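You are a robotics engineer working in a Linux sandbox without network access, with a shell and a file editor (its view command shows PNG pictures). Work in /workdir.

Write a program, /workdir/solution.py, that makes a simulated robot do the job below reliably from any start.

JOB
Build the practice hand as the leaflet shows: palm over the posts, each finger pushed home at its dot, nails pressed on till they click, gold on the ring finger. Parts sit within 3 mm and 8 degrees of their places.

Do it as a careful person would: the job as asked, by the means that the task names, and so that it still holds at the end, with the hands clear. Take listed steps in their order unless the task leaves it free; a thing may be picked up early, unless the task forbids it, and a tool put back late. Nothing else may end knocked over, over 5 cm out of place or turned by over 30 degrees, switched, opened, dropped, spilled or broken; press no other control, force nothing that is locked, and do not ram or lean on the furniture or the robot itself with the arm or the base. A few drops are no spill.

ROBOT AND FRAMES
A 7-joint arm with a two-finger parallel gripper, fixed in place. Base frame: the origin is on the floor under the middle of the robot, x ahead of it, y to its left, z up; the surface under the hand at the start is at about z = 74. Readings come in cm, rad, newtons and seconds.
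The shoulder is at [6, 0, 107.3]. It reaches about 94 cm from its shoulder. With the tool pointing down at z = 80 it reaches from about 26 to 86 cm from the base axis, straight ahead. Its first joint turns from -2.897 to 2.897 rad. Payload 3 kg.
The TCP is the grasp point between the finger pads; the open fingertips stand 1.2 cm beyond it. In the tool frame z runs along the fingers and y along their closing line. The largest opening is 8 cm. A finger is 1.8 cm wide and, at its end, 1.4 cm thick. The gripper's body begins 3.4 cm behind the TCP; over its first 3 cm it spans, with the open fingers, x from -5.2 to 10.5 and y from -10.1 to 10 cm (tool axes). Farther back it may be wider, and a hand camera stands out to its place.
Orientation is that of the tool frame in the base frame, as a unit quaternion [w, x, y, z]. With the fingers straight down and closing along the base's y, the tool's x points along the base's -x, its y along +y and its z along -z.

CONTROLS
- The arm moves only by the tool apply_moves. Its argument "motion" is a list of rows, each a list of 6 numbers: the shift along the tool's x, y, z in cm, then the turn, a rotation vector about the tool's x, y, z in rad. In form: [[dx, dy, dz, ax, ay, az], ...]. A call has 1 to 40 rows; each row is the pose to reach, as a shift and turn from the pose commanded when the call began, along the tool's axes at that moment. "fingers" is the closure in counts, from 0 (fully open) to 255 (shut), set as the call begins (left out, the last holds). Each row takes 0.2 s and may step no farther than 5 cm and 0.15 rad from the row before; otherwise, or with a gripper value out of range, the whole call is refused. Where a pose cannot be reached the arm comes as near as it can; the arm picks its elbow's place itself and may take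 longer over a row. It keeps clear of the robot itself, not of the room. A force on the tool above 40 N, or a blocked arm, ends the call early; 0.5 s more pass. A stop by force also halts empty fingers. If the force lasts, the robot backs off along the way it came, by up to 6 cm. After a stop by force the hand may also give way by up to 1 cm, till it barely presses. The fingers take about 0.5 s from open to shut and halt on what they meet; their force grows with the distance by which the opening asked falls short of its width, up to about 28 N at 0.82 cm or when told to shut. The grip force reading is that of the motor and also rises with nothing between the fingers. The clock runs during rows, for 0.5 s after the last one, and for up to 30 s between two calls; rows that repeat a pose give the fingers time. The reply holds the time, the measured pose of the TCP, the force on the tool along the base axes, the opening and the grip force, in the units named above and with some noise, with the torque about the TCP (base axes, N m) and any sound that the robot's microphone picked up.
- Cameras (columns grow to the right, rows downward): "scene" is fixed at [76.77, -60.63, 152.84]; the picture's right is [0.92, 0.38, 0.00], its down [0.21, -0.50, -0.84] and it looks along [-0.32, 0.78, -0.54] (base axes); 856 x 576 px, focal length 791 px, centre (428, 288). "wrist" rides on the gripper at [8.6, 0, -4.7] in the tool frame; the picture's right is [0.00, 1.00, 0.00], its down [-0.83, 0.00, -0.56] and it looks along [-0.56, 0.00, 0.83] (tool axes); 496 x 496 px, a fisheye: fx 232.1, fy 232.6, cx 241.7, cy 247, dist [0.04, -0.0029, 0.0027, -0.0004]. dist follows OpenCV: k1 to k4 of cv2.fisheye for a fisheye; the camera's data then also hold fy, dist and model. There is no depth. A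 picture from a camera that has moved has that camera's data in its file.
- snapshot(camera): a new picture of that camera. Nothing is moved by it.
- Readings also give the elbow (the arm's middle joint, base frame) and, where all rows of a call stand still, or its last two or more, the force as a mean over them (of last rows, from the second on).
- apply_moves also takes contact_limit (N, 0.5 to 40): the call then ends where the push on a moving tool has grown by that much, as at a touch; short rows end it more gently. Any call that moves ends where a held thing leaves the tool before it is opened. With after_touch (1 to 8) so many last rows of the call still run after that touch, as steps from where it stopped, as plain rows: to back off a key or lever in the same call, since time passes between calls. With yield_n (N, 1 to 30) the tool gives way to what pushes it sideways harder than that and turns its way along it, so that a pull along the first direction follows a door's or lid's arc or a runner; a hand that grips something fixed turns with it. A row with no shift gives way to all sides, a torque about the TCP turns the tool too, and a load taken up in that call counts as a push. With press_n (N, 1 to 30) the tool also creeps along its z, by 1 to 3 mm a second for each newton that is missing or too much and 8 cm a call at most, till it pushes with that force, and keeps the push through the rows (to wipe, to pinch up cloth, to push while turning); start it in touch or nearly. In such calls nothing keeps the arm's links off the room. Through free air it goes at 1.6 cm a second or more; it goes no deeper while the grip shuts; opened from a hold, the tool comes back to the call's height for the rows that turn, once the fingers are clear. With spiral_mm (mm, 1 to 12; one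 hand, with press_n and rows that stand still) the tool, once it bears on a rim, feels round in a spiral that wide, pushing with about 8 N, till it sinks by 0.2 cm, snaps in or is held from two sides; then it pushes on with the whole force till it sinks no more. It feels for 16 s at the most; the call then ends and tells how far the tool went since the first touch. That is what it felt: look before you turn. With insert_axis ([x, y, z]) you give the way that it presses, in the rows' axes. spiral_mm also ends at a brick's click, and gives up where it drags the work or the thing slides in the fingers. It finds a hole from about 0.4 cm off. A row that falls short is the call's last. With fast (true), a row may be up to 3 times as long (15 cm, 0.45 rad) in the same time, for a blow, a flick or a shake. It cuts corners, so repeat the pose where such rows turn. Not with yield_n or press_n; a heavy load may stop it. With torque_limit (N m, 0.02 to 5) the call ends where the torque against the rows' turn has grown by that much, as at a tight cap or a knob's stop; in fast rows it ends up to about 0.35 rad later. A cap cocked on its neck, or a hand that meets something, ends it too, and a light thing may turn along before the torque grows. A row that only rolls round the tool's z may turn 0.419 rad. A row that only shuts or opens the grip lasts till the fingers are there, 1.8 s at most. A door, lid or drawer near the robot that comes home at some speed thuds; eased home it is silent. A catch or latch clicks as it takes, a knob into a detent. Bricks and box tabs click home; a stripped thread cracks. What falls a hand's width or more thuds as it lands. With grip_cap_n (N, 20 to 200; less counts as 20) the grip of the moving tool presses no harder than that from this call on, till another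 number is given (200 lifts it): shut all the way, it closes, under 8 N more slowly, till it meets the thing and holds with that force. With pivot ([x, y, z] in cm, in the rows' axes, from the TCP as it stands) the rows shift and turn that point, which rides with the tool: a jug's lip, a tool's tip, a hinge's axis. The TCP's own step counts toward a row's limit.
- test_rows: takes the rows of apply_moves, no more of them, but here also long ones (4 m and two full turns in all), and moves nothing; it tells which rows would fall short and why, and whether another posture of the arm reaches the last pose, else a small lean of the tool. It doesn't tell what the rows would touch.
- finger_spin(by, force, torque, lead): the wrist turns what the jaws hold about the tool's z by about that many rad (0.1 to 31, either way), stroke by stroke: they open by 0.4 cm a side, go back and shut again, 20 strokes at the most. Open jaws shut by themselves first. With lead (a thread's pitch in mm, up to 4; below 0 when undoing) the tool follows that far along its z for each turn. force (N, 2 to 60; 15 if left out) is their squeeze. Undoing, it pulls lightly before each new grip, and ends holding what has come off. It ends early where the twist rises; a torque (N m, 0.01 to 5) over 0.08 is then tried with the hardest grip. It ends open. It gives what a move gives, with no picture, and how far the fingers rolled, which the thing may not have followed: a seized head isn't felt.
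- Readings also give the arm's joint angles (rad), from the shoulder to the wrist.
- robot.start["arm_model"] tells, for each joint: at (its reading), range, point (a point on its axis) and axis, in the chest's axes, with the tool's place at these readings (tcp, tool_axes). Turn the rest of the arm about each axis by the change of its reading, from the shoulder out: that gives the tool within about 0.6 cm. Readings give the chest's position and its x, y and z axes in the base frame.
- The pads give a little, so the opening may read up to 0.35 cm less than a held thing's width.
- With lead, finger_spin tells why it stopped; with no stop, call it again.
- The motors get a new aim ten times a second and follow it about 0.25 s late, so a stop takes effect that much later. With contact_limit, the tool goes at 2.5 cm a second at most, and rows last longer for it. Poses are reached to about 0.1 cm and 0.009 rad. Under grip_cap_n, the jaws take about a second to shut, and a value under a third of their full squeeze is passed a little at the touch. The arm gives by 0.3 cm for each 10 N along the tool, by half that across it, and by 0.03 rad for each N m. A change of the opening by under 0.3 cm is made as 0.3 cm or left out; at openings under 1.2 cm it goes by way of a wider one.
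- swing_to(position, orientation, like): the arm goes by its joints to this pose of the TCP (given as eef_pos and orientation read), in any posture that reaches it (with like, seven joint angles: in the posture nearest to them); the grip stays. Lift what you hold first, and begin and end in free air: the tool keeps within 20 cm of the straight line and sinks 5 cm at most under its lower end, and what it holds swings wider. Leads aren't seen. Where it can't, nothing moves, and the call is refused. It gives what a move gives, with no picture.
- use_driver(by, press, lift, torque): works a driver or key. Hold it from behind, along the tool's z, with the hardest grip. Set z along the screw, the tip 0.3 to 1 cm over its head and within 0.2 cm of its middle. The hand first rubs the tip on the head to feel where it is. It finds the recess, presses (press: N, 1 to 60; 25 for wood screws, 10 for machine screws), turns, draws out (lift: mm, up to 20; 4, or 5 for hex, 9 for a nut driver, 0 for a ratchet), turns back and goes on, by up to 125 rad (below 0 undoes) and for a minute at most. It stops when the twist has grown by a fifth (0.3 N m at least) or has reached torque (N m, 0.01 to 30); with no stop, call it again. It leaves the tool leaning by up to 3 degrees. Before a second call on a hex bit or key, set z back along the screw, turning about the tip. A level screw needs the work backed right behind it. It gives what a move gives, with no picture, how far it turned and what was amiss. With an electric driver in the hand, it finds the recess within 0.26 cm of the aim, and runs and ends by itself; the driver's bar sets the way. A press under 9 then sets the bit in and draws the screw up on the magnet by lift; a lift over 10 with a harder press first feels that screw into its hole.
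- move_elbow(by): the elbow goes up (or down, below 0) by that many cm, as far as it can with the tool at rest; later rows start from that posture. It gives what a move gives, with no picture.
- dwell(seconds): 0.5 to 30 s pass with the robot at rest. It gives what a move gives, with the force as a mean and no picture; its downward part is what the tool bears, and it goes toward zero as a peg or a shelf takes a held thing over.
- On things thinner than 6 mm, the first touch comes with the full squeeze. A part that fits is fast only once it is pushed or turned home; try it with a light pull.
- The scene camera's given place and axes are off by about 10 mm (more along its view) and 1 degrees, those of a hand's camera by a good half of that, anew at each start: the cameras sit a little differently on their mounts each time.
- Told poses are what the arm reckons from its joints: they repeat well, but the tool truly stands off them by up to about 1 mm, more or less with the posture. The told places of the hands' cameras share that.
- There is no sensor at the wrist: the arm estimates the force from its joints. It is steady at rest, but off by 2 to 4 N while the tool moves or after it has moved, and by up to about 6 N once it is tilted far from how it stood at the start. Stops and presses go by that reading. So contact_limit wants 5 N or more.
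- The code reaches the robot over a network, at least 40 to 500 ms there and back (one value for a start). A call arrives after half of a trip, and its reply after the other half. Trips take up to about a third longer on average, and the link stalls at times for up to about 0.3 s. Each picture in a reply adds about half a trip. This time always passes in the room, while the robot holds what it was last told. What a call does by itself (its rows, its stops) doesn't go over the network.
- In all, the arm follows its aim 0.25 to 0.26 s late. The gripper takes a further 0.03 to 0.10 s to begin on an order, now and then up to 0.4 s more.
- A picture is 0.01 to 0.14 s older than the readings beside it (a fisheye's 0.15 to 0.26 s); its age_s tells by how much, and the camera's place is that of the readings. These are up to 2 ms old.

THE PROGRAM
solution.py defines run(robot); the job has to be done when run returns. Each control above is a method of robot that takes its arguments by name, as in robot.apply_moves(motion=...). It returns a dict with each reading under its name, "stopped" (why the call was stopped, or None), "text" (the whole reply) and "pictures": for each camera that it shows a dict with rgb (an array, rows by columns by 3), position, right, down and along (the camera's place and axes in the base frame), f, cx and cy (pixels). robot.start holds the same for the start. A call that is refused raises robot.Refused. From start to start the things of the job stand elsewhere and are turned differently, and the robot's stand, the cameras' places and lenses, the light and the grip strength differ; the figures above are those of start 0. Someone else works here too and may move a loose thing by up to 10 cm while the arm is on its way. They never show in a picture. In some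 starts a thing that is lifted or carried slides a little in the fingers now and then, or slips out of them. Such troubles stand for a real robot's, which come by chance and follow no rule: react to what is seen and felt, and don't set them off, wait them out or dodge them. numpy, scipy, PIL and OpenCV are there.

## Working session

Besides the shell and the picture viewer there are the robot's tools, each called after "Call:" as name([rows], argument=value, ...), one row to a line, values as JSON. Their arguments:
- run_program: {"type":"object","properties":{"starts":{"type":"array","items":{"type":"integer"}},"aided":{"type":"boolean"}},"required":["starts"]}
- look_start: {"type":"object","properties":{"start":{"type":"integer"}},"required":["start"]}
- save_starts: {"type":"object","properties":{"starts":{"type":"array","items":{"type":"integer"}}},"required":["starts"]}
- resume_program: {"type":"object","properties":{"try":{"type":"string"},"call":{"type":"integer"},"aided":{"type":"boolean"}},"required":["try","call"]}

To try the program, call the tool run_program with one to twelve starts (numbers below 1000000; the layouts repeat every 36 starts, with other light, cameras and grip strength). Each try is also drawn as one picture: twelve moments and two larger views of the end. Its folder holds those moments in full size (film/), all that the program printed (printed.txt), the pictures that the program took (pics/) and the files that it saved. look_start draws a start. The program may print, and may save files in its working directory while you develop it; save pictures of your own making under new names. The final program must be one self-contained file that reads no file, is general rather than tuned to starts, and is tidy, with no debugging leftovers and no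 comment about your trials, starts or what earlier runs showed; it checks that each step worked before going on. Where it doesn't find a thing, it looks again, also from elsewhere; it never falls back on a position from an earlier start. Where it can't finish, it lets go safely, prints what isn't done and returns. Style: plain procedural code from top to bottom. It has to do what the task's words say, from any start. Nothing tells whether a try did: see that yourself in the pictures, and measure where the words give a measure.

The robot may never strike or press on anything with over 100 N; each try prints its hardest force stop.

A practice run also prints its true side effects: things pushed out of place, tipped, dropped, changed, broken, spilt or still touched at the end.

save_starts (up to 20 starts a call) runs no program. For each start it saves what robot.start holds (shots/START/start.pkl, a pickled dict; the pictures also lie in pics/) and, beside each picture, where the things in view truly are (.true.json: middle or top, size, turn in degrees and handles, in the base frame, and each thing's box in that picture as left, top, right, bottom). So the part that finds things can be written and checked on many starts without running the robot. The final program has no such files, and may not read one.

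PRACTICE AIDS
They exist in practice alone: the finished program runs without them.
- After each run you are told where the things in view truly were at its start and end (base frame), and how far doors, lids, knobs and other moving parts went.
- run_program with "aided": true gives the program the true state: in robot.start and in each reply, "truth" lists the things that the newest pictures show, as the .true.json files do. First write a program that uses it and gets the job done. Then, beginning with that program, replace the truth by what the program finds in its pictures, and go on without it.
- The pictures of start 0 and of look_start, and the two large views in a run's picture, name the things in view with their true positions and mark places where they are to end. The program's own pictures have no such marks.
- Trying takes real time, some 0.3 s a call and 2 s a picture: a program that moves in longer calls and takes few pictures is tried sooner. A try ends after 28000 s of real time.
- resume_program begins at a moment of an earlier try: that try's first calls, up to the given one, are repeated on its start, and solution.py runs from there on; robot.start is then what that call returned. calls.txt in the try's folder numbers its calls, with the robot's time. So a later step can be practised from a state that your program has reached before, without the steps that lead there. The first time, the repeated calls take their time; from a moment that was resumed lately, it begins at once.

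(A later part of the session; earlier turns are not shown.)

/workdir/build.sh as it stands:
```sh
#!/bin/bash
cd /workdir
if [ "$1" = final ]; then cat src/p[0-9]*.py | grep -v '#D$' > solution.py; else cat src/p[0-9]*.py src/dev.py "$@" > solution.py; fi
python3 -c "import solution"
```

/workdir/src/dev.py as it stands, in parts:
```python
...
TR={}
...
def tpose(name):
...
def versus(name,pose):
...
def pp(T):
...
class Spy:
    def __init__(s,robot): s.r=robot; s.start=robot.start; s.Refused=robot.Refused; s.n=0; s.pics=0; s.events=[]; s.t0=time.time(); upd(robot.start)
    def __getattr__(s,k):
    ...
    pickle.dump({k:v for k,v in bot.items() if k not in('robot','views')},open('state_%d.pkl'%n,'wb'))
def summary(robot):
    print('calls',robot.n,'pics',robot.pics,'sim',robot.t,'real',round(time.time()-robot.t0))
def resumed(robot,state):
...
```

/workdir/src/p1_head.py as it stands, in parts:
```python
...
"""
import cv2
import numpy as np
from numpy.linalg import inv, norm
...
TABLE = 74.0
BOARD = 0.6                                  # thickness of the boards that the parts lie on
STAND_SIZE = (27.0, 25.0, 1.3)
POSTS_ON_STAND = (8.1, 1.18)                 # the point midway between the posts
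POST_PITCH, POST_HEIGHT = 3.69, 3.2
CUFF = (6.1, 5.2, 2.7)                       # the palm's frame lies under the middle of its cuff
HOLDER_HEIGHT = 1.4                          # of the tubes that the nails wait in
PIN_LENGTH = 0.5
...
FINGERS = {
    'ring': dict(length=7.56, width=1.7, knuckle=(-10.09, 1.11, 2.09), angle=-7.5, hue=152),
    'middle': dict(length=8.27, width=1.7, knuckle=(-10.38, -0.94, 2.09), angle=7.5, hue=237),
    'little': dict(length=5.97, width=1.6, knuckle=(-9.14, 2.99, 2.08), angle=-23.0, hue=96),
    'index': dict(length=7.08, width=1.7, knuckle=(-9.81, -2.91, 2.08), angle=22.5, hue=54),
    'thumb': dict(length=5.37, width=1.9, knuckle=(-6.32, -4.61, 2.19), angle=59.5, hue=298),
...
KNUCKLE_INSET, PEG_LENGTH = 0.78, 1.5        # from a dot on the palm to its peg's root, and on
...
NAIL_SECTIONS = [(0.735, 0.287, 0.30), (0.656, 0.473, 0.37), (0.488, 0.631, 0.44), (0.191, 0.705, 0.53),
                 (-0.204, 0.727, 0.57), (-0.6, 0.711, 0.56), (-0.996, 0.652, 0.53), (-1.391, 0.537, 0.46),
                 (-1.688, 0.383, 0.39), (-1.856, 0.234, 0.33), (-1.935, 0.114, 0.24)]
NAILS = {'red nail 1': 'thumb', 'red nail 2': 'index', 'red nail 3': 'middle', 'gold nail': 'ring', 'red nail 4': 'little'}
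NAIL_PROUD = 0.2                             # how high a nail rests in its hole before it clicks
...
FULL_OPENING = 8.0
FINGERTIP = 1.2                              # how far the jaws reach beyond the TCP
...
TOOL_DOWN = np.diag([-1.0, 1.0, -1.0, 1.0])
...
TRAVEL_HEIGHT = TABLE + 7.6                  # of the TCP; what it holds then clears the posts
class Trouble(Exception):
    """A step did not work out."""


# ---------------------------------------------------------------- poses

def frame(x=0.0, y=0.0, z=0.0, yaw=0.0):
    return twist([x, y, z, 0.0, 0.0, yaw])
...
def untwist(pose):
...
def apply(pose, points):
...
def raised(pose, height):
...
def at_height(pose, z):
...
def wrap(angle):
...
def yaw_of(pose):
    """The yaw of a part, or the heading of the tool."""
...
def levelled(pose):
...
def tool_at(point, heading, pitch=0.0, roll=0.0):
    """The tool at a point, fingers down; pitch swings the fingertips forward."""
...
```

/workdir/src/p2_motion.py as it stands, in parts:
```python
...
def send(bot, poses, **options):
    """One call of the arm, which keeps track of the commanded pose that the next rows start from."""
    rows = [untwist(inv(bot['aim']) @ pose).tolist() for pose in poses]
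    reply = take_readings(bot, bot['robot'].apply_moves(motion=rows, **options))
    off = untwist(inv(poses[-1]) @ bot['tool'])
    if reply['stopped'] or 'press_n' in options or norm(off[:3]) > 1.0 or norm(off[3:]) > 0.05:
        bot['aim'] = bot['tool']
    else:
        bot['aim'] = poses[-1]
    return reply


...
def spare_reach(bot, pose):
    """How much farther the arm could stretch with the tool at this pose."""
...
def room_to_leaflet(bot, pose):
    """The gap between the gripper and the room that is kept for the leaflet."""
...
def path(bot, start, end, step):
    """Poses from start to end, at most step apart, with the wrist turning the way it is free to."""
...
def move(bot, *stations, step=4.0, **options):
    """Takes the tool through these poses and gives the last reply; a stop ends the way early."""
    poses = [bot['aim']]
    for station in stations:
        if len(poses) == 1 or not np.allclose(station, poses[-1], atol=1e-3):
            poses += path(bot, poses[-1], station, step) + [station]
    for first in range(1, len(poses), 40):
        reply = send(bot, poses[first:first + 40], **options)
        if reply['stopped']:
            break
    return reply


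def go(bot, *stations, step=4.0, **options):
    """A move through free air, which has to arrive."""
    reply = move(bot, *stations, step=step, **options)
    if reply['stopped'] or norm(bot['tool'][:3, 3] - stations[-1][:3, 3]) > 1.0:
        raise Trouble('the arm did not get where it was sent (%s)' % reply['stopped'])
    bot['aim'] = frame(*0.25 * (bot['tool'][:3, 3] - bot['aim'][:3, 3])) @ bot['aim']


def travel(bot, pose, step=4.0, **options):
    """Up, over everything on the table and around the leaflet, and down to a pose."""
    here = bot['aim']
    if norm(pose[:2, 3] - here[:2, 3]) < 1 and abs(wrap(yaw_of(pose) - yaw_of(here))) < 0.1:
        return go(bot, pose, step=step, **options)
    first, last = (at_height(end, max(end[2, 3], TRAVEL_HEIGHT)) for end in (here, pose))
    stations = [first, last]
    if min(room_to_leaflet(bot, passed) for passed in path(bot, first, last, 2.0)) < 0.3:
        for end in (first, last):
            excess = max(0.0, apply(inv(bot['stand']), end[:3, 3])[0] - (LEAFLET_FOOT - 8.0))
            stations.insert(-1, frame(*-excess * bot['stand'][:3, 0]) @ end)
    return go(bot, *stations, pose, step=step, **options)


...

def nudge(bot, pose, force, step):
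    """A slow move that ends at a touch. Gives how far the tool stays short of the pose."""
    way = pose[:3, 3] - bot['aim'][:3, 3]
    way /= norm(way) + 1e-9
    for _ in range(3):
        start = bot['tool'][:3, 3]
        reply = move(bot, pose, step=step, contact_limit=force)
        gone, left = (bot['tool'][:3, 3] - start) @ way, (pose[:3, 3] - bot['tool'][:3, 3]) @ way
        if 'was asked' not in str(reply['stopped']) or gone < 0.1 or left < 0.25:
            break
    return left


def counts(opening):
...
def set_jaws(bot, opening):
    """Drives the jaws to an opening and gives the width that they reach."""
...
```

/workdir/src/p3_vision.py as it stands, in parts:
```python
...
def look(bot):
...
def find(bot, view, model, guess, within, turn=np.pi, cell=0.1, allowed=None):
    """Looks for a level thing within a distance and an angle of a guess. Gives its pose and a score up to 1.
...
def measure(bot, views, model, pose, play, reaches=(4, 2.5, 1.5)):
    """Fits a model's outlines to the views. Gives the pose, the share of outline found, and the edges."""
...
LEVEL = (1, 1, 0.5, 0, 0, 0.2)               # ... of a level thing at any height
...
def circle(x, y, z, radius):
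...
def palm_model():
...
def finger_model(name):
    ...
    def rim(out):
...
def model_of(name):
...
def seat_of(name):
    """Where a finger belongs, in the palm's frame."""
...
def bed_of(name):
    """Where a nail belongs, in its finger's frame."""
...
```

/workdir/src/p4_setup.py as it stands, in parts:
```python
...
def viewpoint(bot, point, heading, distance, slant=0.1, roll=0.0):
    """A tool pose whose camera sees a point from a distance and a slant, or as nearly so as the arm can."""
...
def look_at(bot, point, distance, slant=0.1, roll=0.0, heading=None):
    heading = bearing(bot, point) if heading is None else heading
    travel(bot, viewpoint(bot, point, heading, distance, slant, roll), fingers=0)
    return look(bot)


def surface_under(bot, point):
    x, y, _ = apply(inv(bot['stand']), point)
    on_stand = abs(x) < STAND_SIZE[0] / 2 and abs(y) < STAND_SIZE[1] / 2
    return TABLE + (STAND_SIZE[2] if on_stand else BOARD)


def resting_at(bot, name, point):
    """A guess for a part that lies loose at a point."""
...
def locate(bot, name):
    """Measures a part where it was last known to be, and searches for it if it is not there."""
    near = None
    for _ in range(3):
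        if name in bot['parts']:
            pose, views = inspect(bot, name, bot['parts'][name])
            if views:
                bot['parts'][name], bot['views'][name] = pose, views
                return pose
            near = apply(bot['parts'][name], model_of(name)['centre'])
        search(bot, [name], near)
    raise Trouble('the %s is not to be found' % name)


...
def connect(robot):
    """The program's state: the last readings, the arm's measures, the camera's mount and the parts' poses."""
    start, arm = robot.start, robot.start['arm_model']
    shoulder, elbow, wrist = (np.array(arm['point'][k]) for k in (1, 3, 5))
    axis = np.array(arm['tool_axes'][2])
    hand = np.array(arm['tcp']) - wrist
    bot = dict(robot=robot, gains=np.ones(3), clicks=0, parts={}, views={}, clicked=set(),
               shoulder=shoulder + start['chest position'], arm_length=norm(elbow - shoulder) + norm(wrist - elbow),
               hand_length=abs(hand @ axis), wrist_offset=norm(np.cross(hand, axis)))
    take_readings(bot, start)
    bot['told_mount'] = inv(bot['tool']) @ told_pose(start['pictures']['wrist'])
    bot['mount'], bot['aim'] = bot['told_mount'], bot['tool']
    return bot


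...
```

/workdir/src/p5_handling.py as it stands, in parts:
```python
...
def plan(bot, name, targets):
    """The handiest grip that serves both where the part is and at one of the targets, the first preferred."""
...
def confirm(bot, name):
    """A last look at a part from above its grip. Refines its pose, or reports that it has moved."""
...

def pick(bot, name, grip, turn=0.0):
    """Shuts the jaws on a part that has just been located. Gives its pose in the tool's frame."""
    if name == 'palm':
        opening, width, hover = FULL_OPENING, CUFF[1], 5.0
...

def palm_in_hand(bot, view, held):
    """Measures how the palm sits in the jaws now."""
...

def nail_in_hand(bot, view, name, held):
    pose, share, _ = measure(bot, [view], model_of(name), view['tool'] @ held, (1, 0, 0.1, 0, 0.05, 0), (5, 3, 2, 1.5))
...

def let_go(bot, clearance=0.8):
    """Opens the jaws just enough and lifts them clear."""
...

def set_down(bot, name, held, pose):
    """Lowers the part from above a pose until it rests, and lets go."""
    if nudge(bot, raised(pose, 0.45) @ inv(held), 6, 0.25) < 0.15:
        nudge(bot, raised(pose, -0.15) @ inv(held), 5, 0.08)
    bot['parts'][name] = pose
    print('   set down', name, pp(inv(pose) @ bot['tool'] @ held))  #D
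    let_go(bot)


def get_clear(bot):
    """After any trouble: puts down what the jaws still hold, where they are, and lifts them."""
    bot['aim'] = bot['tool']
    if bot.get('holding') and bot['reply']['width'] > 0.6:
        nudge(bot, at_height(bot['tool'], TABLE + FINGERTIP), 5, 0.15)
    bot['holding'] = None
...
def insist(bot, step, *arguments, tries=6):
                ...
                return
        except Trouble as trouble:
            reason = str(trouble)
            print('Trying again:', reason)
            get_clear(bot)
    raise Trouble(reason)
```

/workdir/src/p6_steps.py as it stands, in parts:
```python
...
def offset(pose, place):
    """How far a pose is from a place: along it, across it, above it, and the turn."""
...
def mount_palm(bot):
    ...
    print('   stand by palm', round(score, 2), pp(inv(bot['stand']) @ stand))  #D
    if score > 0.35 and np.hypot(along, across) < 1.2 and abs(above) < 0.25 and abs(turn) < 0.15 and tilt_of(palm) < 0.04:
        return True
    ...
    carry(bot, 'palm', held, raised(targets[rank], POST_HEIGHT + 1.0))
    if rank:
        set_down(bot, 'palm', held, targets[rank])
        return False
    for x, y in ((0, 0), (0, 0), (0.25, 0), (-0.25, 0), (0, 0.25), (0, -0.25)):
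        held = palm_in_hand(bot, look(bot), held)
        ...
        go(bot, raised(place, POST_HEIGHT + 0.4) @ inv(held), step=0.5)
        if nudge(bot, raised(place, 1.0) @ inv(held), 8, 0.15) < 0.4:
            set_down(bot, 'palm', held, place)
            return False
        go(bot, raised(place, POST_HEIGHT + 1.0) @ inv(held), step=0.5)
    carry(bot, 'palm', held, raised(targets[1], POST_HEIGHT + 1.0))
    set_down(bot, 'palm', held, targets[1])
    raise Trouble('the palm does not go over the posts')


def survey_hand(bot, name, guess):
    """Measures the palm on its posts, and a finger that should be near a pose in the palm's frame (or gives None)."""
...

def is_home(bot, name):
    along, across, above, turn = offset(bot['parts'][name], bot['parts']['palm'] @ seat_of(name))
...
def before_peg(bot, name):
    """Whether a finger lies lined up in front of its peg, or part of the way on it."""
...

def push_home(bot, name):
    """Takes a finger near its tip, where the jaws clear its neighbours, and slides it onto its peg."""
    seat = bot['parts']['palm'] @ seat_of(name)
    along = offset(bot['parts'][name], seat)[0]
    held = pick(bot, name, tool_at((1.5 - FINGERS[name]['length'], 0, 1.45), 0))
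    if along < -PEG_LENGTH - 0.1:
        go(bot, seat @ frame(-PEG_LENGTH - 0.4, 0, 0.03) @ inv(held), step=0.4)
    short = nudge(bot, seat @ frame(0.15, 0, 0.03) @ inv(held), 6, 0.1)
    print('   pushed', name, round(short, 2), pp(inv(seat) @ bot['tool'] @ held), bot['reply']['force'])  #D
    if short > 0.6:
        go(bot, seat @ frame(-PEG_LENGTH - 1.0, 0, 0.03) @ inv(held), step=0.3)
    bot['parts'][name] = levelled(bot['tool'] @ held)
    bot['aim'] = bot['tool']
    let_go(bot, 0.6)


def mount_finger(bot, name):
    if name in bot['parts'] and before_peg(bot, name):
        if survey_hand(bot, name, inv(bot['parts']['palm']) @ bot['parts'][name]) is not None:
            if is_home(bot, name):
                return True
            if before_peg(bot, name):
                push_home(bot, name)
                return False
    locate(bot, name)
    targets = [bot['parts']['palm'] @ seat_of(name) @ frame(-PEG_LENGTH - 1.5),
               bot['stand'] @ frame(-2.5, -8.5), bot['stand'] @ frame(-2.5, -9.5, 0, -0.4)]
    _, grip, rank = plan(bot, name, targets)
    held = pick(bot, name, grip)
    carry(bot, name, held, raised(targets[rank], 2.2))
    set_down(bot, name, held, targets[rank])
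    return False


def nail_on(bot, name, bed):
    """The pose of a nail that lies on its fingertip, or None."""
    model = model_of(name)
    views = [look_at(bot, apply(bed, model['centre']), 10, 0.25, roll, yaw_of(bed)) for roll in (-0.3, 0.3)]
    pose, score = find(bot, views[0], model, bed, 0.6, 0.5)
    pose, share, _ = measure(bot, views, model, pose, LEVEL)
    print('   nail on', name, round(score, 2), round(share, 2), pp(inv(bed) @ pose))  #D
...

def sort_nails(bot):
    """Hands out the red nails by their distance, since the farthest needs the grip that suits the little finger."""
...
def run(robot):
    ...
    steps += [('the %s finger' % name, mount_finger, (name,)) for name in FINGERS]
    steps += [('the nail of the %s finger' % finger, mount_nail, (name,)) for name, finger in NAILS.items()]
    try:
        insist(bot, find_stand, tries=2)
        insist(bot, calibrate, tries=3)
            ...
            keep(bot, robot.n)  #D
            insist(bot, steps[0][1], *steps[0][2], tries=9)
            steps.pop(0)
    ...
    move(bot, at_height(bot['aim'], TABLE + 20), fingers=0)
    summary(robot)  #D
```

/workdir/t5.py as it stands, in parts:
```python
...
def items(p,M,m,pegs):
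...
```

```bash
cd /workdir && head -12 runs/014_start29/printed.txt | cut -c1-700; cat t10.py | head -40
```

```text
[0.089, 1.164, 0.323, 0.899, 0.117, 0.698, -0.307] ['stopped', 'text', 'time', 'eef_pos', 'orientation', 'force', 'ft_torque', 'width', 'grasp_force', 'joint angles', 'elbow', "joints allow a turn about the tool's z of", 'chest position', 'chest axes', 'truth', 'pictures']
-24 -5 wrist 197.0 spare 3.7 33 would fall short: row 3, 4, 5, 6, 7, 8, 9, 10, 11, 12, 13, 14, 15, 16, 17, 18, 19, 20, 21, 22, 23, 24, 25, 26, 27, 28, 29, 30, 31, 32, 33 (row 3: the arm is stretched; short by 0.2 cm and 0.105 rad; another posture of the arm reaches the last pose) ['stopped', 'text', 'would fall short', 'truth', 'pictures']
-24 -15 wrist 187.0 spare 3.9 32 would fall short: row 3, 4, 5, 6, 7, 8, 9, 10, 11, 12, 13, 14, 15, 16, 17, 18, 19, 20, 21, 22, 23, 24, 25, 26, 27, 28, 29, 30, 31, 32 (row 3: the arm is stretched; short by 0.2 cm and 0.105 rad; another posture of the arm reaches the last pose) 
-24 -30 wrist 172.0 spare 3.9 30 would fall short: row 3, 4, 5, 6, 7, 8, 9, 10, 11, 12, 13, 14, 15, 16, 17, 18, 19, 20, 21, 22, 23, 24, 25, 26, 27, 28, 29 (row 3: the arm is stretched; short by 0.2 cm and 0.105 rad; another posture of the arm reaches the last pose) 
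-30 -5 wrist 197.0 spare 4.9 34 would fall short: row 3, 4, 5, 6, 7, 8, 9, 10, 11, 12, 13, 14, 15, 16, 17, 18, 19, 20, 21, 22, 23, 24, 25, 26, 27, 28, 29, 30, 31, 32, 33, 34 (row 3: the arm is stretched; short by 0.2 cm and 0.105 rad; another posture of the arm reaches the last pose) 
-30 -15 wrist 187.0 spare 5.2 33 would fall short: row 3, 4, 5, 6, 7, 8, 9, 10, 11, 12, 13, 14, 15, 16, 17, 18, 19, 20, 21, 22, 23, 24, 25, 26, 27, 28, 29, 30, 32, 33 (row 3: the arm is stretched; short by 0.2 cm and 0.105 rad; another posture of the arm reaches the last pose) 
-30 -30 wrist 172.0 spare 5.2 31 would fall short: row 3, 4, 5, 6, 7, 8, 9, 10, 11, 12, 13, 14, 15, 16, 17, 18, 19, 20, 21, 22, 23, 24, 25, 26, 27, 28, 29 (row 3: the arm is stretched; short by 0.2 cm and 0.105 rad; another posture of the arm reaches the last pose) 
-36 -5 wrist 197.0 spare 5.9 35 would fall short: row 3, 4, 5, 6, 7, 8, 9, 10, 11, 12, 13, 14, 15, 16, 17, 18, 19, 20, 21, 22, 23, 24, 25, 26, 27, 28, 29, 30, 32, 33, 34 (row 3: the arm is stretched; short by 0.2 cm and 0.105 rad; another posture of the arm reaches the last pose) 
-36 -15 wrist 187.0 spare 6.2 33 would fall short: row 3, 4, 5, 6, 7, 8, 9, 10, 11, 12, 13, 14, 15, 16, 17, 18, 19, 20, 21, 22, 23, 24, 25, 26, 27, 28, 29, 32, 33 (row 3: the arm is stretched; short by 0.2 cm and 0.105 rad; another posture of the arm reaches the last pose) 
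-36 -30 wrist 172.0 spare 6.1 31 would fall short: row 3, 4, 5, 6, 7, 8, 9, 10, 11, 12, 13, 14, 15, 16, 17, 18, 19, 20, 21, 22, 23, 24, 25, 26, 27, 28 (row 3: the arm is stretched; short by 0.3 cm and 0.105 rad; another posture of the arm reaches the last pose) 
time: 8.1
eef_pos: [88.48, 25.39, 87.78]
from tools import *
from solution import *
import solution as S
for n in range(36):
    s=start(n)
    class R: start=s
    bot=connect(R); TR.clear()
    for c in ('scene','wrist'): upd(dict(truth=truth(n,c)))
    def need(F,pt,rev):
        for p in range(0,50,1):
            T=F@tool_at(pt,np.pi*rev,np.radians(-p if rev else p))
            if spare_reach(bot,T)>0.8: break
        return '%2d/%4.0f'%(p,np.degrees(wrist_turn(bot,T)))
    out='%2d '%n
    if 'stand' in TR:
        st=tpose('stand'); out+=' posts '+need(st@frame(*POSTS_ON_STAND),(0,0,6.5),0)[:2]+' '+need(st@frame(*POSTS_ON_STAND),(0,0,2.3),0)
    if 'palm' in TR: out+=' palm '+need(tpose('palm'),(0,0,2.3),0)+' '+need(tpose('palm'),(0,0,2.3),1)
    for f in ('ring','thumb','index'):
        if f in TR: out+=' %s '%f[0]+need(tpose(f),(-FINGERS[f]['length']/2,0,1.55),0)+(' '+need(tpose(f),(-FINGERS[f]['length']/2,0,1.55),1) if f!='thumb' else '')
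    N=sorted([k for k in TR if 'nail' in k],key=lambda k:-norm(np.array(TR[k]['centre'][:2])-[6,0]))
    if N: out+=' nails(%d) '%len(N)+need(tpose(N[0]),(0,0,1.1),0)+' '+need(tpose(N[0]),(0,0,1.1),1)
    if 'stand' in TR and 'hand leaflet' in TR:
        l=TR['hand leaflet']; L=inv(st)@frame(*l['centre'][:2],74,np.radians(l['yaw']+90))@frame(-19.3/2); out+=' leaf %.1f %.1f %.0f'%(L[0,3],L[1,3],np.degrees(yaw_of(L)))
    print(out)
```

```bash
cd /workdir && for s in 27 29; do grep -E "=====|^posts|hand 0|finger [a-z]+ 0|inspected palm|pushed|nail on" runs/013_start$s/printed.txt | cut -c1-130 | head -62; done
```

```text
   inspected palm 0.75 (57.75 -27.36 74.58 | 176.7 lean 2.4 -0.3) err (0.29 0.93 -0.02 | -0.3 lean 2.4 -0.3)
===== the palm 30 47.8
   inspected palm 0.93 (58.04 -26.49 74.51 | 176.9) err (0.05 0.04 -0.09 | -0.1)
posts 0.73 0.65 (62.59 6.18 75.30 | -0.0) err (-0.01 0.01 0.00 | -0.0)
   inspected palm 0.97 (62.62 6.28 75.28 | 0.1) err (-0.03 0.08 -0.02 | 0.1)
posts 0.12 0.14 (59.41 7.57 75.30 | -46.5) err (-1.52 7.64 0.00 | -46.5)
posts 0.13 0.14 (59.24 7.41 75.30 | -38.0) err (-2.37 6.47 0.00 | -38.0)
   inspected palm 0.98 (62.63 6.30 75.29 | -0.0) err (-0.02 0.10 -0.01 | -0.0)
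===== the ring finger 81 130.8
   hand 0.71 0.97 (62.58 6.30 75.30 | 0.1) err (-0.07 0.10 0.00 | 0.1)
   finger ring 0.99 0.96 (-2.99 0.10 0.08 | -0.2)
   pushed ring 0.09 (0.05 -0.05 -0.03 | -0.1 lean -0.4 0.4) [-5.5, -1.5, 0.1]
   hand 0.73 0.92 (62.64 6.26 75.30 | -0.2) err (-0.01 0.06 0.00 | -0.2)
   finger ring 0.98 0.99 (0.01 -0.01 0.09 | 0.3)
===== the middle finger 110 181.5
   hand 0.74 0.92 (62.63 6.25 75.30 | -0.1) err (-0.02 0.05 -0.00 | -0.1)
   finger middle 0.98 1.0 (-2.89 0.09 0.06 | 0.0)
   pushed middle 0.11 (0.03 -0.04 0.02 | -0.3 lean 0.2 0.2) [-4.2, -0.3, 3.1]
   hand 0.72 0.95 (62.65 6.26 75.32 | 0.0) err (0.00 0.06 0.02 | 0.0)
   finger middle 0.98 1.0 (0.01 0.04 0.03 | -0.3)
===== the little finger 139 229.7
   hand 0.52 0.87 (62.65 6.26 75.28 | -0.1) err (-0.00 0.06 -0.02 | -0.1)
   finger little 0.98 0.91 (-2.91 -0.03 0.08 | 0.3)
   pushed little 0.15 (0.00 0.01 0.05 | 0.1 lean -0.1 -0.0) [-4.6, 0.4, 2.2]
   hand 0.82 0.94 (62.69 6.25 75.25 | 0.1) err (0.04 0.05 -0.05 | 0.1)
   finger little 0.91 0.8 (-0.02 -0.04 -0.02 | -1.2)
===== the index finger 168 276.9
   hand 0.88 0.91 (62.65 6.25 75.26 | 0.3) err (-0.00 0.05 -0.04 | 0.3)
   finger index 0.98 0.94 (-2.99 0.09 0.05 | -0.6)
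   pushed index 0.15 (-0.00 0.02 0.00 | 0.1 lean 0.0 0.2) [-1.7, -0.2, 0.1]
   hand 0.62 0.92 (62.62 6.22 75.32 | 0.3) err (-0.03 0.02 0.02 | 0.3)
   finger index 0.98 0.9 (0.02 0.03 0.05 | 0.2)
===== the thumb finger 198 327.3
   hand 0.66 0.99 (62.64 6.21 75.35 | 0.2) err (-0.01 0.01 0.05 | 0.2)
   finger thumb 0.86 0.99 (-2.96 0.06 0.08 | 0.2)
   pushed thumb 0.12 (0.04 -0.03 0.02 | 0.4 lean 0.0 -0.2) [-2.8, -3.1, -0.7]
   hand 0.71 0.97 (62.65 6.23 75.32 | 0.2) err (0.00 0.03 0.02 | 0.2)
   finger thumb 0.85 0.97 (0.00 -0.01 0.03 | 0.7)
===== the nail of the thumb finger 227 376.5
   hand 0.72 0.97 (62.66 6.19 75.32 | 0.1) err (0.01 -0.01 0.02 | 0.1)
   finger thumb 0.84 0.99 (0.01 -0.01 0.03 | 0.8)
   nail on red nail 1 0.88 0.99 (0.04 -0.01 0.17 | -0.7)
   nail on red nail 1 0.86 0.96 (0.00 -0.15 0.07 | -0.6)
===== the nail of the index finger 280 450.4
   hand 0.36 0.88 (62.68 6.27 75.29 | 0.3) err (-0.07 0.07 -0.01 | 0.3)
   finger index 0.98 0.91 (-0.01 -0.00 0.08 | -0.0)
   nail on red nail 2 0.89 0.97 (-0.06 0.06 0.16 | -0.3)
   nail on red nail 2 0.88 0.96 (0.03 0.08 0.04 | -0.2)
===== the nail of the middle finger 329 518.9
   hand 0.46 0.93 (62.65 6.27 75.32 | 0.4) err (-0.10 0.07 0.02 | 0.4)
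   finger middle 0.93 1.0 (-0.00 -0.01 0.06 | -1.3)
   nail on red nail 3 0.89 0.96 (-0.06 0.01 0.16 | 0.1)
   nail on red nail 3 0.89 0.97 (0.10 -0.01 -0.00 | 0.1)
===== the nail of the ring finger 379 588.1
   hand 0.51 0.9 (62.64 6.32 75.36 | 0.3) err (-0.11 0.12 0.06 | 0.3)
   finger ring 0.88 0.96 (0.02 -0.03 0.09 | 1.9)
   nail on gold nail 0.79 0.96 (0.06 -0.02 0.06 | 2.5)
   nail on gold nail 0.77 0.97 (0.07 0.01 -0.03 | 2.1)
===== the nail of the little finger 429 657.8
   hand 0.7 0.94 (62.70 6.30 75.33 | 0.2) err (-0.05 0.10 0.03 | 0.2)
   finger little 0.91 0.87 (-0.01 -0.03 0.05 | -0.7)
   nail on red nail 4 0.89 1.0 (0.05 -0.05 0.17 | -8.6)
   inspected palm 0.64 (79.05 35.97 75.12 | 39.9 lean -0.2 -2.7) err (0.07 0.00 0.52 | -1.1 lean -0.2 -2.7)
===== the palm 34 55.2
   inspected palm 0.87 (78.99 35.93 74.54 | 41.2) err (-0.00 0.02 -0.06 | 0.2)
posts 0.0 0.07 (62.57 55.76 75.30 | 53.6) err (5.72 -2.40 0.00 | 3.6)
posts 0.83 0.58 (57.47 52.70 75.30 | 50.0) err (0.01 0.05 0.00 | -0.0)
   inspected palm 0.89 (57.42 52.69 75.15 | 50.0) err (-0.01 0.14 -0.15 | 0.0)
===== the ring finger 70 112.7
   hand 0.61 0.98 (57.45 52.69 75.16 | 50.0) err (0.01 0.12 -0.14 | -0.0)
   finger ring 0.98 0.99 (-3.12 -0.01 0.07 | -0.2)
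   pushed ring 0.04 (0.11 -0.03 0.05 | -0.0) [-2.8, -2.9, 0.1]
   hand 0.79 0.9 (57.50 52.69 75.18 | 50.0) err (-0.04 0.01 -0.12 | -0.0)
   finger ring 0.98 0.88 (0.02 -0.02 0.11 | 0.1)
===== the middle finger 99 165.4
   hand 0.81 0.97 (57.48 52.77 75.17 | 50.1) err (0.02 0.08 -0.13 | 0.1)
   finger middle 0.98 1.0 (-3.10 -0.02 0.06 | -0.1)
   pushed middle 0.14 (0.00 -0.06 0.04 | -0.4 lean 0.2 0.1) [0.3, -1.2, 1.1]
   hand 0.92 0.9 (57.45 52.71 75.30 | 50.0) err (-0.05 0.06 -0.00 | 0.0)
   finger middle 0.98 0.96 (0.07 0.01 0.03 | 0.4)
===== the little finger 128 214.4
   hand 0.59 0.97 (57.44 52.74 75.21 | 49.8) err (-0.03 0.09 -0.09 | -0.2)
   finger little 0.98 0.96 (-3.08 -0.08 0.08 | 0.0)
   pushed little 0.1 (0.05 0.03 0.02 | -0.0) [-3.4, -2.7, 0.7]
   hand 0.87 0.81 (57.49 52.74 75.24 | 49.9) err (-0.01 0.05 -0.06 | -0.1)
   finger little 0.92 0.91 (0.05 0.03 -0.01 | -0.2)
===== the index finger 157 261.1
   hand 0.84 0.79 (57.56 52.72 75.24 | 49.7) err (0.02 -0.01 -0.06 | -0.3)
   finger index 0.97 0.74 (-2.95 0.00 0.09 | -0.2)
   pushed index 0.14 (0.00 0.02 -0.04 | 0.2 lean -0.0 0.2) [-1.0, -6.2, 0.0]
   hand 0.92 0.83 (57.50 52.76 75.09 | 50.0) err (0.01 0.06 -0.21 | -0.0)
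   finger index 0.97 0.81 (-0.04 0.00 0.02 | 0.1)
===== the thumb finger 186 310.3
   hand 0.79 0.84 (57.62 52.67 75.22 | 49.4) err (0.02 -0.09 -0.08 | -0.6)
   finger thumb 0.99 0.74 (-2.96 0.00 -0.01 | 0.6)
   pushed thumb 0.09 (0.05 -0.03 -0.03 | 0.3 lean -0.1 0.3) [0.8, -5.4, 0.1]
   hand 0.77 0.86 (57.51 52.79 75.18 | 49.7) err (0.05 0.07 -0.12 | -0.3)
   finger thumb 0.99 0.91 (-0.03 -0.04 0.14 | 0.4)
===== the nail of the thumb finger 216 361.1
   hand 0.77 0.78 (57.52 52.74 75.22 | 49.7) err (0.01 0.03 -0.08 | -0.3)
   finger thumb 0.99 1.0 (0.02 -0.01 0.08 | 0.5)
   nail on red nail 1 0.86 0.92 (-0.00 -0.03 0.23 | -0.1)
   nail on red nail 1 0.87 0.87 (0.02 -0.10 0.13 | -0.1)
===== the nail of the index finger 267 431.3
   hand 0.85 0.94 (57.47 52.86 75.16 | 50.0) err (0.07 0.14 -0.14 | -0.0)
   finger index 0.95 0.73 (-0.04 -0.00 -0.01 | 0.5)
   nail on red nail 2 0.89 0.89 (0.01 -0.01 0.36 | 0.5)
   nail on red nail 2 0.88 0.86 (0.03 -0.04 0.24 | 0.7)
===== the nail of the middle finger 316 499.2
   hand 0.86 0.97 (57.47 52.82 75.23 | 50.3) err (-0.03 0.06 -0.07 | 0.3)
   finger middle 0.93 0.99 (-0.02 0.03 0.04 | 0.5)
   nail on red nail 3 0.88 0.89 (-0.08 0.05 0.26 | 0.1)
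   nail on red nail 3 0.89 0.95 (0.06 0.04 0.11 | -0.5)
===== the nail of the ring finger 366 567.5
   hand 0.73 0.93 (57.51 52.80 75.18 | 50.1) err (-0.02 0.01 -0.12 | 0.1)
   finger ring 0.9 0.99 (-0.04 0.01 0.07 | 1.8)
   hand 0.73 0.92 (57.47 52.79 75.21 | 50.2) err (-0.05 0.03 -0.09 | 0.2)
   finger ring 0.9 0.97 (-0.01 0.01 0.08 | 1.7)
   nail on gold nail 0.8 0.98 (-0.01 -0.00 0.24 | -1.3)
   nail on gold nail 0.79 0.91 (0.06 -0.01 0.21 | -1.4)
   nail on gold nail 0.81 0.98 (0.12 -0.01 0.10 | -2.7)
   nail on gold nail 0.78 0.98 (0.13 0.03 0.09 | -3.3)
   nail on gold nail 0.79 0.99 (0.14 0.03 0.14 | -3.2)
   nail on gold nail 0.79 0.97 (0.15 0.05 0.13 | -3.2)
```

```bash
cd /workdir && cp -r src src_v13 && python3 - <<'E'
import re
def sub(path,old,new):
    s=open(path).read(); assert s.count(old)==1,(path,old,s.count(old)); open(path,'w').write(s.replace(old,new))
P='src/p2_motion.py'
sub(P,'''    off = untwist(inv(poses[-1]) @ bot['tool'])
    if reply['stopped'] or 'press_n' in options or norm(off[:3]) > 1.0 or norm(off[3:]) > 0.05:
        bot['aim'] = bot['tool']
    else:
        bot['aim'] = poses[-1]
    return reply
''','''    off = untwist(inv(poses[-1]) @ bot['tool'])
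    if not reply['stopped'] and norm(reply['force']) < 12 and (norm(off[:3]) > 1.0 or norm(off[3:]) > 0.05):
        reply['stopped'] = 'out of reach'
    bot['aim'] = bot['tool'] if reply['stopped'] else poses[-1]
    return reply
''')
sub(P,'''    for first in range(1, len(poses), 40):
        reply = send(bot, poses[first:first + 40], **options)
        if reply['stopped']:
            break
    return reply
''','''    poses.pop(0)
    while True:
        turns = [norm(untwist(inv(bot['aim']) @ pose)[3:]) for pose in poses[:39]]
        count = 1 + np.argmax(np.r_[turns, np.pi] > 2.7)
        reply, poses = send(bot, poses[:count], **options), poses[count:]
        if reply['stopped'] or not poses:
            return reply
''')
sub(P,'''    if reply['stopped'] or norm(bot['tool'][:3, 3] - stations[-1][:3, 3]) > 1.0:
''','''    if reply['stopped']:
''')
s=open(P).read()
a=s.index('def travel'); b=s.index('def nudge')
s=s[:a]+'''def drawn_in(bot, pose, distance):
    """A pose that is shifted towards the robot, though not too close to it."""
    inward = bot['shoulder'][:2] - pose[:2, 3]
    return frame(*inward / norm(inward) * np.clip(norm(inward) - 34, 0, distance)) @ pose


def travel(bot, pose, step=4.0, height=TRAVEL_HEIGHT, **options):
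    """Up, across and down to a pose; nearer to the robot where the leaflet or the arm's reach calls for it."""
    here = bot['aim']
    if norm(pose[:2, 3] - here[:2, 3]) < 1 and abs(wrap(yaw_of(pose) - yaw_of(here))) < 0.1:
        return go(bot, pose, step=step, **options)
    first, last = (at_height(end, max(end[2, 3], height)) for end in (here, pose))
    for distance in range(0, 19, 3):
        detour = [drawn_in(bot, end, distance) for end in (first, last)]
        if all(room_to_leaflet(bot, passed) > 0.3 and spare_reach(bot, passed) > 0.7 for passed in path(bot, *detour, 2.0)):
            break
    return go(bot, first, *detour, last, pose, step=step, **options)


def feel(bot, pose, force, step=0.08):
    """Creeps straight down to a pose, call by call, until there is that much force or a click.

    The loaded arm tends to slide sideways, which is steered against.
    """
    clicks, idle = bot['clicks'], np.array(bot['reply']['force'])
    steering = np.zeros(2)
    for passed in path(bot, bot['aim'], pose, 1.4 * step):
        reply = move(bot, frame(*steering) @ passed, step=step)
        push = reply['force'] - idle
        print('      feel', (bot['tool'][:3, 3] - pose[:3, 3]).round(2), push.round(1), steering.round(2))  #D
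        if reply['stopped'] or bot['clicks'] > clicks or push[2] > force:
            return
        if push[2] > 4:
            steering -= 0.7 * (bot['tool'][:2, 3] - pose[:2, 3] - 0.015 * push[:2])


'''+s[b:]
open(P,'w').write(s)

P='src/p4_setup.py'
sub(P,'''    travel(bot, viewpoint(bot, point, heading, distance, slant, roll), fingers=0)
''','''    travel(bot, viewpoint(bot, point, heading, distance, slant, roll), fingers=0)
''')
sub(P,"    raise Trouble('the %s is not to be found' % name)\n","    raise Lost('the %s is not to be found' % name)\n")
sub(P,"views={}, clicked=set(),","views={}, clicked=set(), presses=Counter(), holding=None,")
P='src/p1_head.py'
sub(P,'import cv2\n','from collections import Counter\n\nimport cv2\n')
sub(P,'''    """A step did not work out."""
''','''    """A step did not work out."""


class Lost(Trouble):
    """A part was searched for everywhere in vain."""
''')
P='src/p5_handling.py'
sub(P,'''        except Trouble as trouble:
            reason = str(trouble)
            print('Trying again:', reason)
            get_clear(bot)
''','''        except Trouble as trouble:
            reason = str(trouble)
            get_clear(bot)
            if isinstance(trouble, Lost):
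                break
            print('Trying again:', reason)
''')
s=open(P).read()
a=s.index('def pick'); b=s.index('def palm_in_hand')
s=s[:a]+'''def pick(bot, name, grip, turn=0.0, gap=1.3):
    """Shuts the jaws, opened by a gap, on a part that has just been located. Gives its pose in the tool's frame."""
    if name == 'palm':
        opening, width, hover = FULL_OPENING, CUFF[1], 5.0
    elif name in FINGERS:
        opening, width, hover = FINGERS[name]['width'] - 0.1 + gap, FINGERS[name]['width'] - 0.2, 2.4
    else:
        opening, width, hover = 1.5 + gap, 1.25, 2.0
    travel(bot, raised(bot['parts'][name] @ frame(yaw=turn) @ grip, hover), fingers=counts(max(opening, 3.0)))
    pose = confirm(bot, name) @ frame(yaw=turn)
    go(bot, raised(pose @ grip, hover - 0.3), fingers=counts(opening))
    if nudge(bot, pose @ grip, 8, 0.4) > 0.25:
        raise Trouble('the jaws met something on the way down to the %s' % name)
    reached = set_jaws(bot, 0)
    print('   gripped', name, reached, pp(inv(pose @ grip) @ bot['tool'] @ TOOL_DOWN))  #D
    if abs(reached - width) > 0.35:
        raise Trouble('the jaws did not get the %s' % name)
    landing = (inv(pose) @ bot['tool'])[:3, 3] - grip[:3, 3]
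    bot['holding'] = name
    return inv(frame(landing[0], 0, landing[2]) @ grip)


def carry(bot, name, held, pose):
    """Brings the part in the jaws to a pose, no higher than the hand calls for, and makes sure that it came along."""
    width, end = bot['reply']['width'], pose @ inv(held)
    posts = apply(bot['stand'], POSTS_ON_STAND + (0,))
    past_posts = name == 'palm' or min(norm(passed[:2, 3] - posts[:2]) for passed in path(bot, bot['aim'], end, 1.0)) < 8.5
    underside = posts[2] + 0.6 + (POST_HEIGHT if past_posts else PALM_HEIGHT)
    height = underside + (PIN_LENGTH if name in NAILS else 0) + end[2, 3] - pose[2, 3]
    try:
        travel(bot, end, step=2.5, height=height)
    finally:
        bot['parts'][name] = at_height(bot['tool'] @ held, resting_at(bot, name, bot['tool'][:3, 3])[2, 3])
    if bot['reply']['width'] < 0.6 * width:
        raise Trouble('the %s slipped out of the jaws' % name)


'''+s[b:]
a=s.index('def nail_in_hand'); b=s.index('def let_go')
s=s[:a]+s[b:]
open(P,'w').write(s)
sub('src/p1_head.py',"HOLDER_HEIGHT = 1.4 ","PALM_HEIGHT = 2.3                            # without the cuff\nHOLDER_HEIGHT = 1.4 ")
E
grep -n "bot.get('holding')" src/*.py
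```

```text
src/p5_handling.py:119:    if bot.get('holding') and bot['reply']['width'] > 0.6:
```

```bash
cd /workdir && python3 - <<'E'
def sub(path,old,new):
    s=open(path).read(); assert s.count(old)==1,(path,old,s.count(old)); open(path,'w').write(s.replace(old,new))
P='src/p4_setup.py'
sub(P,'''    travel(bot, viewpoint(bot, point, heading, distance, slant, roll), fingers=0)
''','''    travel(bot, viewpoint(bot, point, heading, distance, slant, roll), fingers=255 if bot['holding'] else 0)
''')
sub(P,"presses=Counter(),","attempts=Counter(),")
sub(P,'''def surface_under(bot, point):
    x, y, _ = apply(inv(bot['stand']), point)
    on_stand = abs(x) < STAND_SIZE[0] / 2 and abs(y) < STAND_SIZE[1] / 2
    return TABLE + (STAND_SIZE[2] if on_stand else BOARD)
''','''def on_stand(bot, point):
    return np.all(np.abs(apply(inv(bot['stand']), point)[:2]) < np.array(STAND_SIZE[:2]) / 2)


def surface_under(bot, point):
    return TABLE + (STAND_SIZE[2] if on_stand(bot, point) else BOARD)
''')
P='src/p5_handling.py'
sub(P,"bot.get('holding')","bot['holding']")
s=open(P).read()
a=s.index('def set_down'); b=s.index('def get_clear')
s=s[:a]+'''def set_down(bot, name, held, pose):
    """Lowers the part from above a pose until it rests, and lets go. Gives False if something is in the way."""
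    if nudge(bot, raised(pose, 0.45) @ inv(held), 6, 0.25) > 0.25:
        go(bot, raised(bot['tool'], 1.0), step=0.5)
        return False
    if nudge(bot, raised(pose, -0.3) @ inv(held), 5, 0.08) < 0.05 and not bot['reply']['stopped']:
        nudge(bot, at_height(pose, TABLE - 0.2) @ inv(held), 5, 0.1)
    bot['parts'][name] = levelled(bot['tool'] @ held)
    print('   set down', name, pp(inv(pose) @ bot['tool'] @ held))  #D
    let_go(bot)
    return True


'''+s[b:]
open(P,'w').write(s)

P='src/p6_steps.py'
sub(P,"np.hypot(along, across) < 1.2","np.hypot(along, across) < 2.2")
sub(P,'''    if rank:
        set_down(bot, 'palm', held, targets[rank])
        return False
''','''    if rank:
        put(bot, 'palm', held, targets[rank], palm)
        return False
''')
sub(P,'''        if nudge(bot, raised(place, 1.0) @ inv(held), 8, 0.15) < 0.4:
            set_down(bot, 'palm', held, place)
            return False
        go(bot, raised(place, POST_HEIGHT + 1.0) @ inv(held), step=0.5)
    carry(bot, 'palm', held, raised(targets[1], POST_HEIGHT + 1.0))
    set_down(bot, 'palm', held, targets[1])
    raise Trouble('the palm does not go over the posts')
''','''        if nudge(bot, raised(place, 1.0) @ inv(held), 8, 0.15) < 0.4 and set_down(bot, 'palm', held, place):
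            return False
        go(bot, raised(place, POST_HEIGHT + 1.0) @ inv(held), step=0.5)
    put(bot, 'palm', held, palm)
    raise Trouble('the palm does not go over the posts')
''')
s=open(P).read()
a=s.index('def survey_hand'); b=s.index('def is_home')
s=s[:a]+'''def follow_hand(bot):
    """Finds the palm anew, and takes the stand and all that is on it to have moved along."""
    riders = {name: inv(bot['parts']['palm']) @ pose for name, pose in bot['parts'].items() if on_stand(bot, pose[:3, 3])}
    palm = levelled(locate(bot, 'palm'))
    bot['parts'].update({name: palm @ pose for name, pose in riders.items()})
    bot['stand'] = at_height(palm, TABLE + STAND_SIZE[2]) @ inv(frame(*POSTS_ON_STAND))


def see_palm(bot, views):
    """Measures the palm on its posts again. Tells whether it is still about where it was."""
    pose, score = find(bot, views[0], palm_model(), bot['parts']['palm'], 1.5, 0.1)
    pose, share, _ = measure(bot, views, palm_model(), pose, LEVEL)
    print('   hand', round(score, 2), round(share, 2), pp(pose), versus('palm', pose))  #D
    if score < 0.2 or share < 0.5:
        return False
    bot['parts']['palm'] = pose
    return True


def survey_hand(bot, name, guess):
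    """Measures the palm, and a finger that should be near a pose in the palm's frame. Tells whether it is there."""
    for _ in range(2):
        palm = bot['parts']['palm']
        middle = apply(palm @ guess, (-0.35 * FINGERS[name]['length'], 0, 1.5))
        views = [look_at(bot, middle, 12, 0.15, roll, yaw_of(palm @ seat_of(name))) for roll in (-0.25, 0.25)]
        if see_palm(bot, views):
            break
        follow_hand(bot)
    pose, score = find(bot, views[0], finger_model(name), bot['parts']['palm'] @ guess, 2.0, 0.3)
    pose, share, _ = measure(bot, views, finger_model(name), pose, LEVEL)
    print('   finger', name, round(score, 2), round(share, 2), pp(inv(bot['parts']['palm'] @ seat_of(name)) @ pose))  #D
    if score < 0.3 or share < 0.5:
        return False
    bot['parts'][name], bot['views'][name] = pose, views
    return True


'''+s[b:]
a=s.index('def push_home'); b=s.index('def sort_nails')
s=s[:a]+'''def push_home(bot, name):
    """Takes a finger near its tip, where the jaws clear its neighbours, and slides it onto its peg."""
    seat = bot['parts']['palm'] @ seat_of(name)
    along = offset(bot['parts'][name], seat)[0]
    held = pick(bot, name, tool_at((1.3 - FINGERS[name]['length'], 0, 1.45), 0), gap=0.7)
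    if along < -PEG_LENGTH - 0.1:
        go(bot, seat @ frame(-PEG_LENGTH - 0.4, 0, 0.03) @ inv(held), step=0.4)
    short = nudge(bot, seat @ frame(0.15, 0, 0.03) @ inv(held), 6, 0.1)
    print('   pushed', name, round(short, 2), pp(inv(seat) @ bot['tool'] @ held), bot['reply']['force'])  #D
    if short > 0.6:
        go(bot, seat @ frame(-PEG_LENGTH - 1.0, 0, 0.03) @ inv(held), step=0.3)
    bot['parts'][name] = levelled(bot['tool'] @ held)
    bot['aim'] = bot['tool']
    let_go(bot, 0.5)


def mount_finger(bot, name):
    if name in bot['parts'] and before_peg(bot, name):
        if survey_hand(bot, name, inv(bot['parts']['palm']) @ bot['parts'][name]):
            if is_home(bot, name):
                return True
            if before_peg(bot, name):
                push_home(bot, name)
                return False
    origin = locate(bot, name)
    targets = [bot['parts']['palm'] @ seat_of(name) @ frame(-PEG_LENGTH - 1.5),
               bot['stand'] @ frame(-2.5, -8.5), bot['stand'] @ frame(-2.5, -9.5, 0, -0.4)]
    _, grip, rank = plan(bot, name, targets)
    if not put(bot, name, pick(bot, name, grip), targets[rank], origin):
        follow_hand(bot)
    return False


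def bed_on_hand(bot, name):
    """Where a nail belongs when its finger is home and straight."""
    finger = NAILS[name]
    return at_height(bot['parts']['palm'] @ seat_of(finger), bot['parts'][finger][2, 3]) @ bed_of(finger)


def nail_on(bot, name):
    """Measures a nail on its fingertip. Tells whether it is there."""
    model = model_of(name)
    for _ in range(2):
        bed = bed_on_hand(bot, name)
        views = [look_at(bot, apply(bed, (0.4, 0, 0.2)), 11, 0.15, roll, yaw_of(bed)) for roll in (-0.3, 0.3)]
        if see_palm(bot, views):
            break
        follow_hand(bot)
    pose, score = find(bot, views[0], model, bed, 0.8, 0.6)
    pose, share, _ = measure(bot, views, model, pose, LEVEL)
    print('   nail on', name, round(score, 2), round(share, 2), pp(inv(bed_on_hand(bot, name)) @ pose))  #D
    if score < 0.3 or share < 0.5:
        return False
    bot['parts'][name], bot['views'][name] = pose, views
    return True


def straighten(bot, name):
    """Takes a nail on its fingertip and brings it, and the finger with it, into line."""
    held = pick(bot, name, tool_at((-0.2, 0, FINGERTIP - 0.1), 0), gap=0.7)
    bed = at_height(bed_on_hand(bot, name), (bot['tool'] @ held)[2, 3])
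    nudge(bot, bed @ inv(held), 8, 0.1)
    let_go(bot, 0.6)


def press(bot, name):
    """Presses a nail that sits in its hole with the shut jaws until it clicks."""
    over = at_height(levelled(bot['parts'][name]), bed_on_hand(bot, name)[2, 3])
    over = over @ tool_at((-0.1, 0, FINGERTIP + NAIL_SECTIONS[4][2]), 0)
    travel(bot, raised(over, 1.5), fingers=255)
    go(bot, raised(over, 0.55), step=0.4)
    clicks = bot['clicks']
    feel(bot, raised(over, -1.6), 33)
    if bot['clicks'] > clicks:
        bot['clicked'].add(name)
    go(bot, raised(bot['aim'], 1.0), step=0.3)
    go(bot, raised(over, 2.5), step=0.5)


def hover_over_hole(bot, name, held):
    """Carries a nail over the hole of its finger, and gives its place there as seen from close by."""
    finger = NAILS[name]
    hole = dict(centre=(0, 0, 0), patches=[dict(kind='hole', points=circle(0, 0, 0, 0.19), whole=True)])
    for _ in range(2):
        bed = at_height(frame(*(bot['parts'][finger] @ bed_of(finger))[:3, 3], yaw_of(bed_on_hand(bot, name))),
                        bed_on_hand(bot, name)[2, 3])
        carry(bot, name, held, raised(bed, 2.8))
        seen, share, _ = measure(bot, [look(bot)], hole, bed, (1, 1, 0, 0, 0, 0))
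        print('   hole', round(share, 2), pp(inv(bed) @ seen))  #D
        if share > 0.5 and norm(seen[:2, 3] - bed[:2, 3]) < 0.35:
            return frame(*0.5 * (seen[:3, 3] - bed[:3, 3])) @ bed
        survey_hand(bot, finger, seat_of(finger))
    return bed


def seat_pin(bot, name, held, bed):
    """Lowers a nail till its pin is in the hole, trying around the aim if it meets the rim."""
    ring = [(radius * np.cos(angle), radius * np.sin(angle)) for radius, count in ((0.17, 6), (0.34, 10))
            for angle in 2 * np.pi * np.arange(count) / count]
    for x, y in [(0, 0)] + ring:
        place = bed @ frame(x, y)
        go(bot, raised(place, PIN_LENGTH + 0.3) @ inv(held), step=0.3)
        feel(bot, place @ inv(held), 4)
        height = offset(bot['tool'] @ held, bed)[2]
        print('   pin', round(x, 2), round(y, 2), pp(inv(bed) @ bot['tool'] @ held))  #D
        if height < 0.5 * (PIN_LENGTH + NAIL_PROUD):
            return
        go(bot, raised(place, PIN_LENGTH + 0.3) @ inv(held), step=0.3)
    raise Trouble('the pin of the %s does not find its hole' % name)


def mount_nail(bot, name):
    finger, attempts = NAILS[name], bot['attempts']
    if name in bot['parts'] and norm(offset(bot['parts'][name], bed_on_hand(bot, name))[:2]) < 1.0 and nail_on(bot, name):
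        along, across, above, turn = offset(bot['parts'][name], bed_on_hand(bot, name))
        crooked = along < -0.17 or abs(across) > 0.15 or abs(turn) > (0.09 if name in bot['clicked'] else 0.06)
        if crooked and attempts['straighten', name] < 4:
            attempts['straighten', name] += 1
            straighten(bot, name)
        elif name in bot['clicked'] or (attempts['press', name] >= 2 and above < NAIL_PROUD):
            return True
        else:
            attempts['press', name] += 1
            press(bot, name)
        return False
    if not mount_finger(bot, finger):
        return False
    locate(bot, name)
    turn, grip, _ = plan(bot, name, [bed_on_hand(bot, name)])
    held = pick(bot, name, grip, turn)
    go(bot, raised(bot['aim'], PIN_LENGTH + 0.3), step=0.3)
    bed = hover_over_hole(bot, name, held)
    clicks = bot['clicks']
    seat_pin(bot, name, held, bed)
    if bot['clicks'] > clicks:
        bot['clicked'].add(name)
    bot['parts'][name] = at_height(bed_on_hand(bot, name), (bot['tool'] @ held)[2, 3])
    go(bot, frame(0, offset(bot['parts'][name], bot['tool'] @ held)[1]) @ bot['tool'], step=0.1) if False else None
    across = offset(bot['parts'][name], bed)[1]
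    go(bot, frame(*across * bed[:3, 1]) @ bot['tool'], step=0.1)
    let_go(bot, 0.6)
    return False


'''+s[b:]
s=s.replace("    go(bot, frame(0, offset(bot['parts'][name], bot['tool'] @ held)[1]) @ bot['tool'], step=0.1) if False else None\n","")
s=s.replace('''    steps += [('the nail of the %s finger' % finger, mount_nail, (name,)) for name, finger in NAILS.items()]
''','''    steps += [('the nail of the %s finger' % finger, mount_nail, (name,)) for name, finger in NAILS.items()]
    steps += [('the last check of the %s finger' % finger, mount_nail, (name,)) for name, finger in NAILS.items()]
''').replace("tries=9)","tries=12)")
s=s.replace('''    summary(robot)  #D''','''    summary(robot, bot)  #D''')
open(P,'w').write(s)
P='src/p5_handling.py'
sub(P,'''def get_clear(bot):''','''def put(bot, name, held, *places):
    """Sets the part in the jaws down at the first of these places that is free. Tells whether that was the very first."""
    for place in places:
        carry(bot, name, held, raised(place, POST_HEIGHT + 1.0 if name == 'palm' else 2.2))
        if set_down(bot, name, held, place):
            return place is places[0]
    raise Trouble('there is no free place for the %s' % name)


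def get_clear(bot):''')
P='src/dev.py'
sub(P,'''def summary(robot):
''','''def summary(robot,bot=None):
    if bot and 'stand' in bot and TR:
        TR.clear(); look_at(bot,bot['stand'][:3,3],24)
        if 'palm' in TR and 'stand' in TR:
            st,pm=tpose('stand'),tpose('palm'); nom=st@frame(*POSTS_ON_STAND)
            print('TRUE palm',pp(inv(nom)@pm))
            for f in FINGERS:
                b=nom@seat_of(f)@bed_of(f); ks=[k for k in TR if k.startswith('nail')]
                if f in TR and ks:
                    k=min(ks,key=lambda k:norm(np.array(TR[k]['centre'])-b[:3,3]))
                    print('TRUE',f,pp(inv(nom@seat_of(f)@frame(-FINGERS[f]['length']/2))@tpose(f)@frame(-FINGERS[f]['length']/2)),'nail',pp(inv(b)@tpose(k)))
''')
E
./build.sh && sed -n 1,60p src/p6_steps.py | grep -n "put(\|set_down"
```

```text
40:        put(bot, 'palm', held, targets[rank], palm)
46:        if nudge(bot, raised(place, 1.0) @ inv(held), 8, 0.15) < 0.4 and set_down(bot, 'palm', held, place):
49:    put(bot, 'palm', held, palm)
```

```bash
cd /workdir && cat >> src/dev.py <<'E'
import builtins
LOG=[None]
def print(*a,**k):
    if LOG[0] is None and 'Spy' in STARTED: LOG[0]=open('log.txt','w',buffering=1)
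    if LOG[0]: builtins.print(*a,**k,file=LOG[0])
    if not LOG[0] or str(a[0]).startswith(('Stopped','The hand','calls','!')): builtins.print(*a,**k)
STARTED=set()
E
sed -i "s/    def __init__(s,robot): s.r=robot;/    def __init__(s,robot): STARTED.add('Spy'); s.r=robot;/" src/dev.py && ./build.sh
```

```text
(no output)
```

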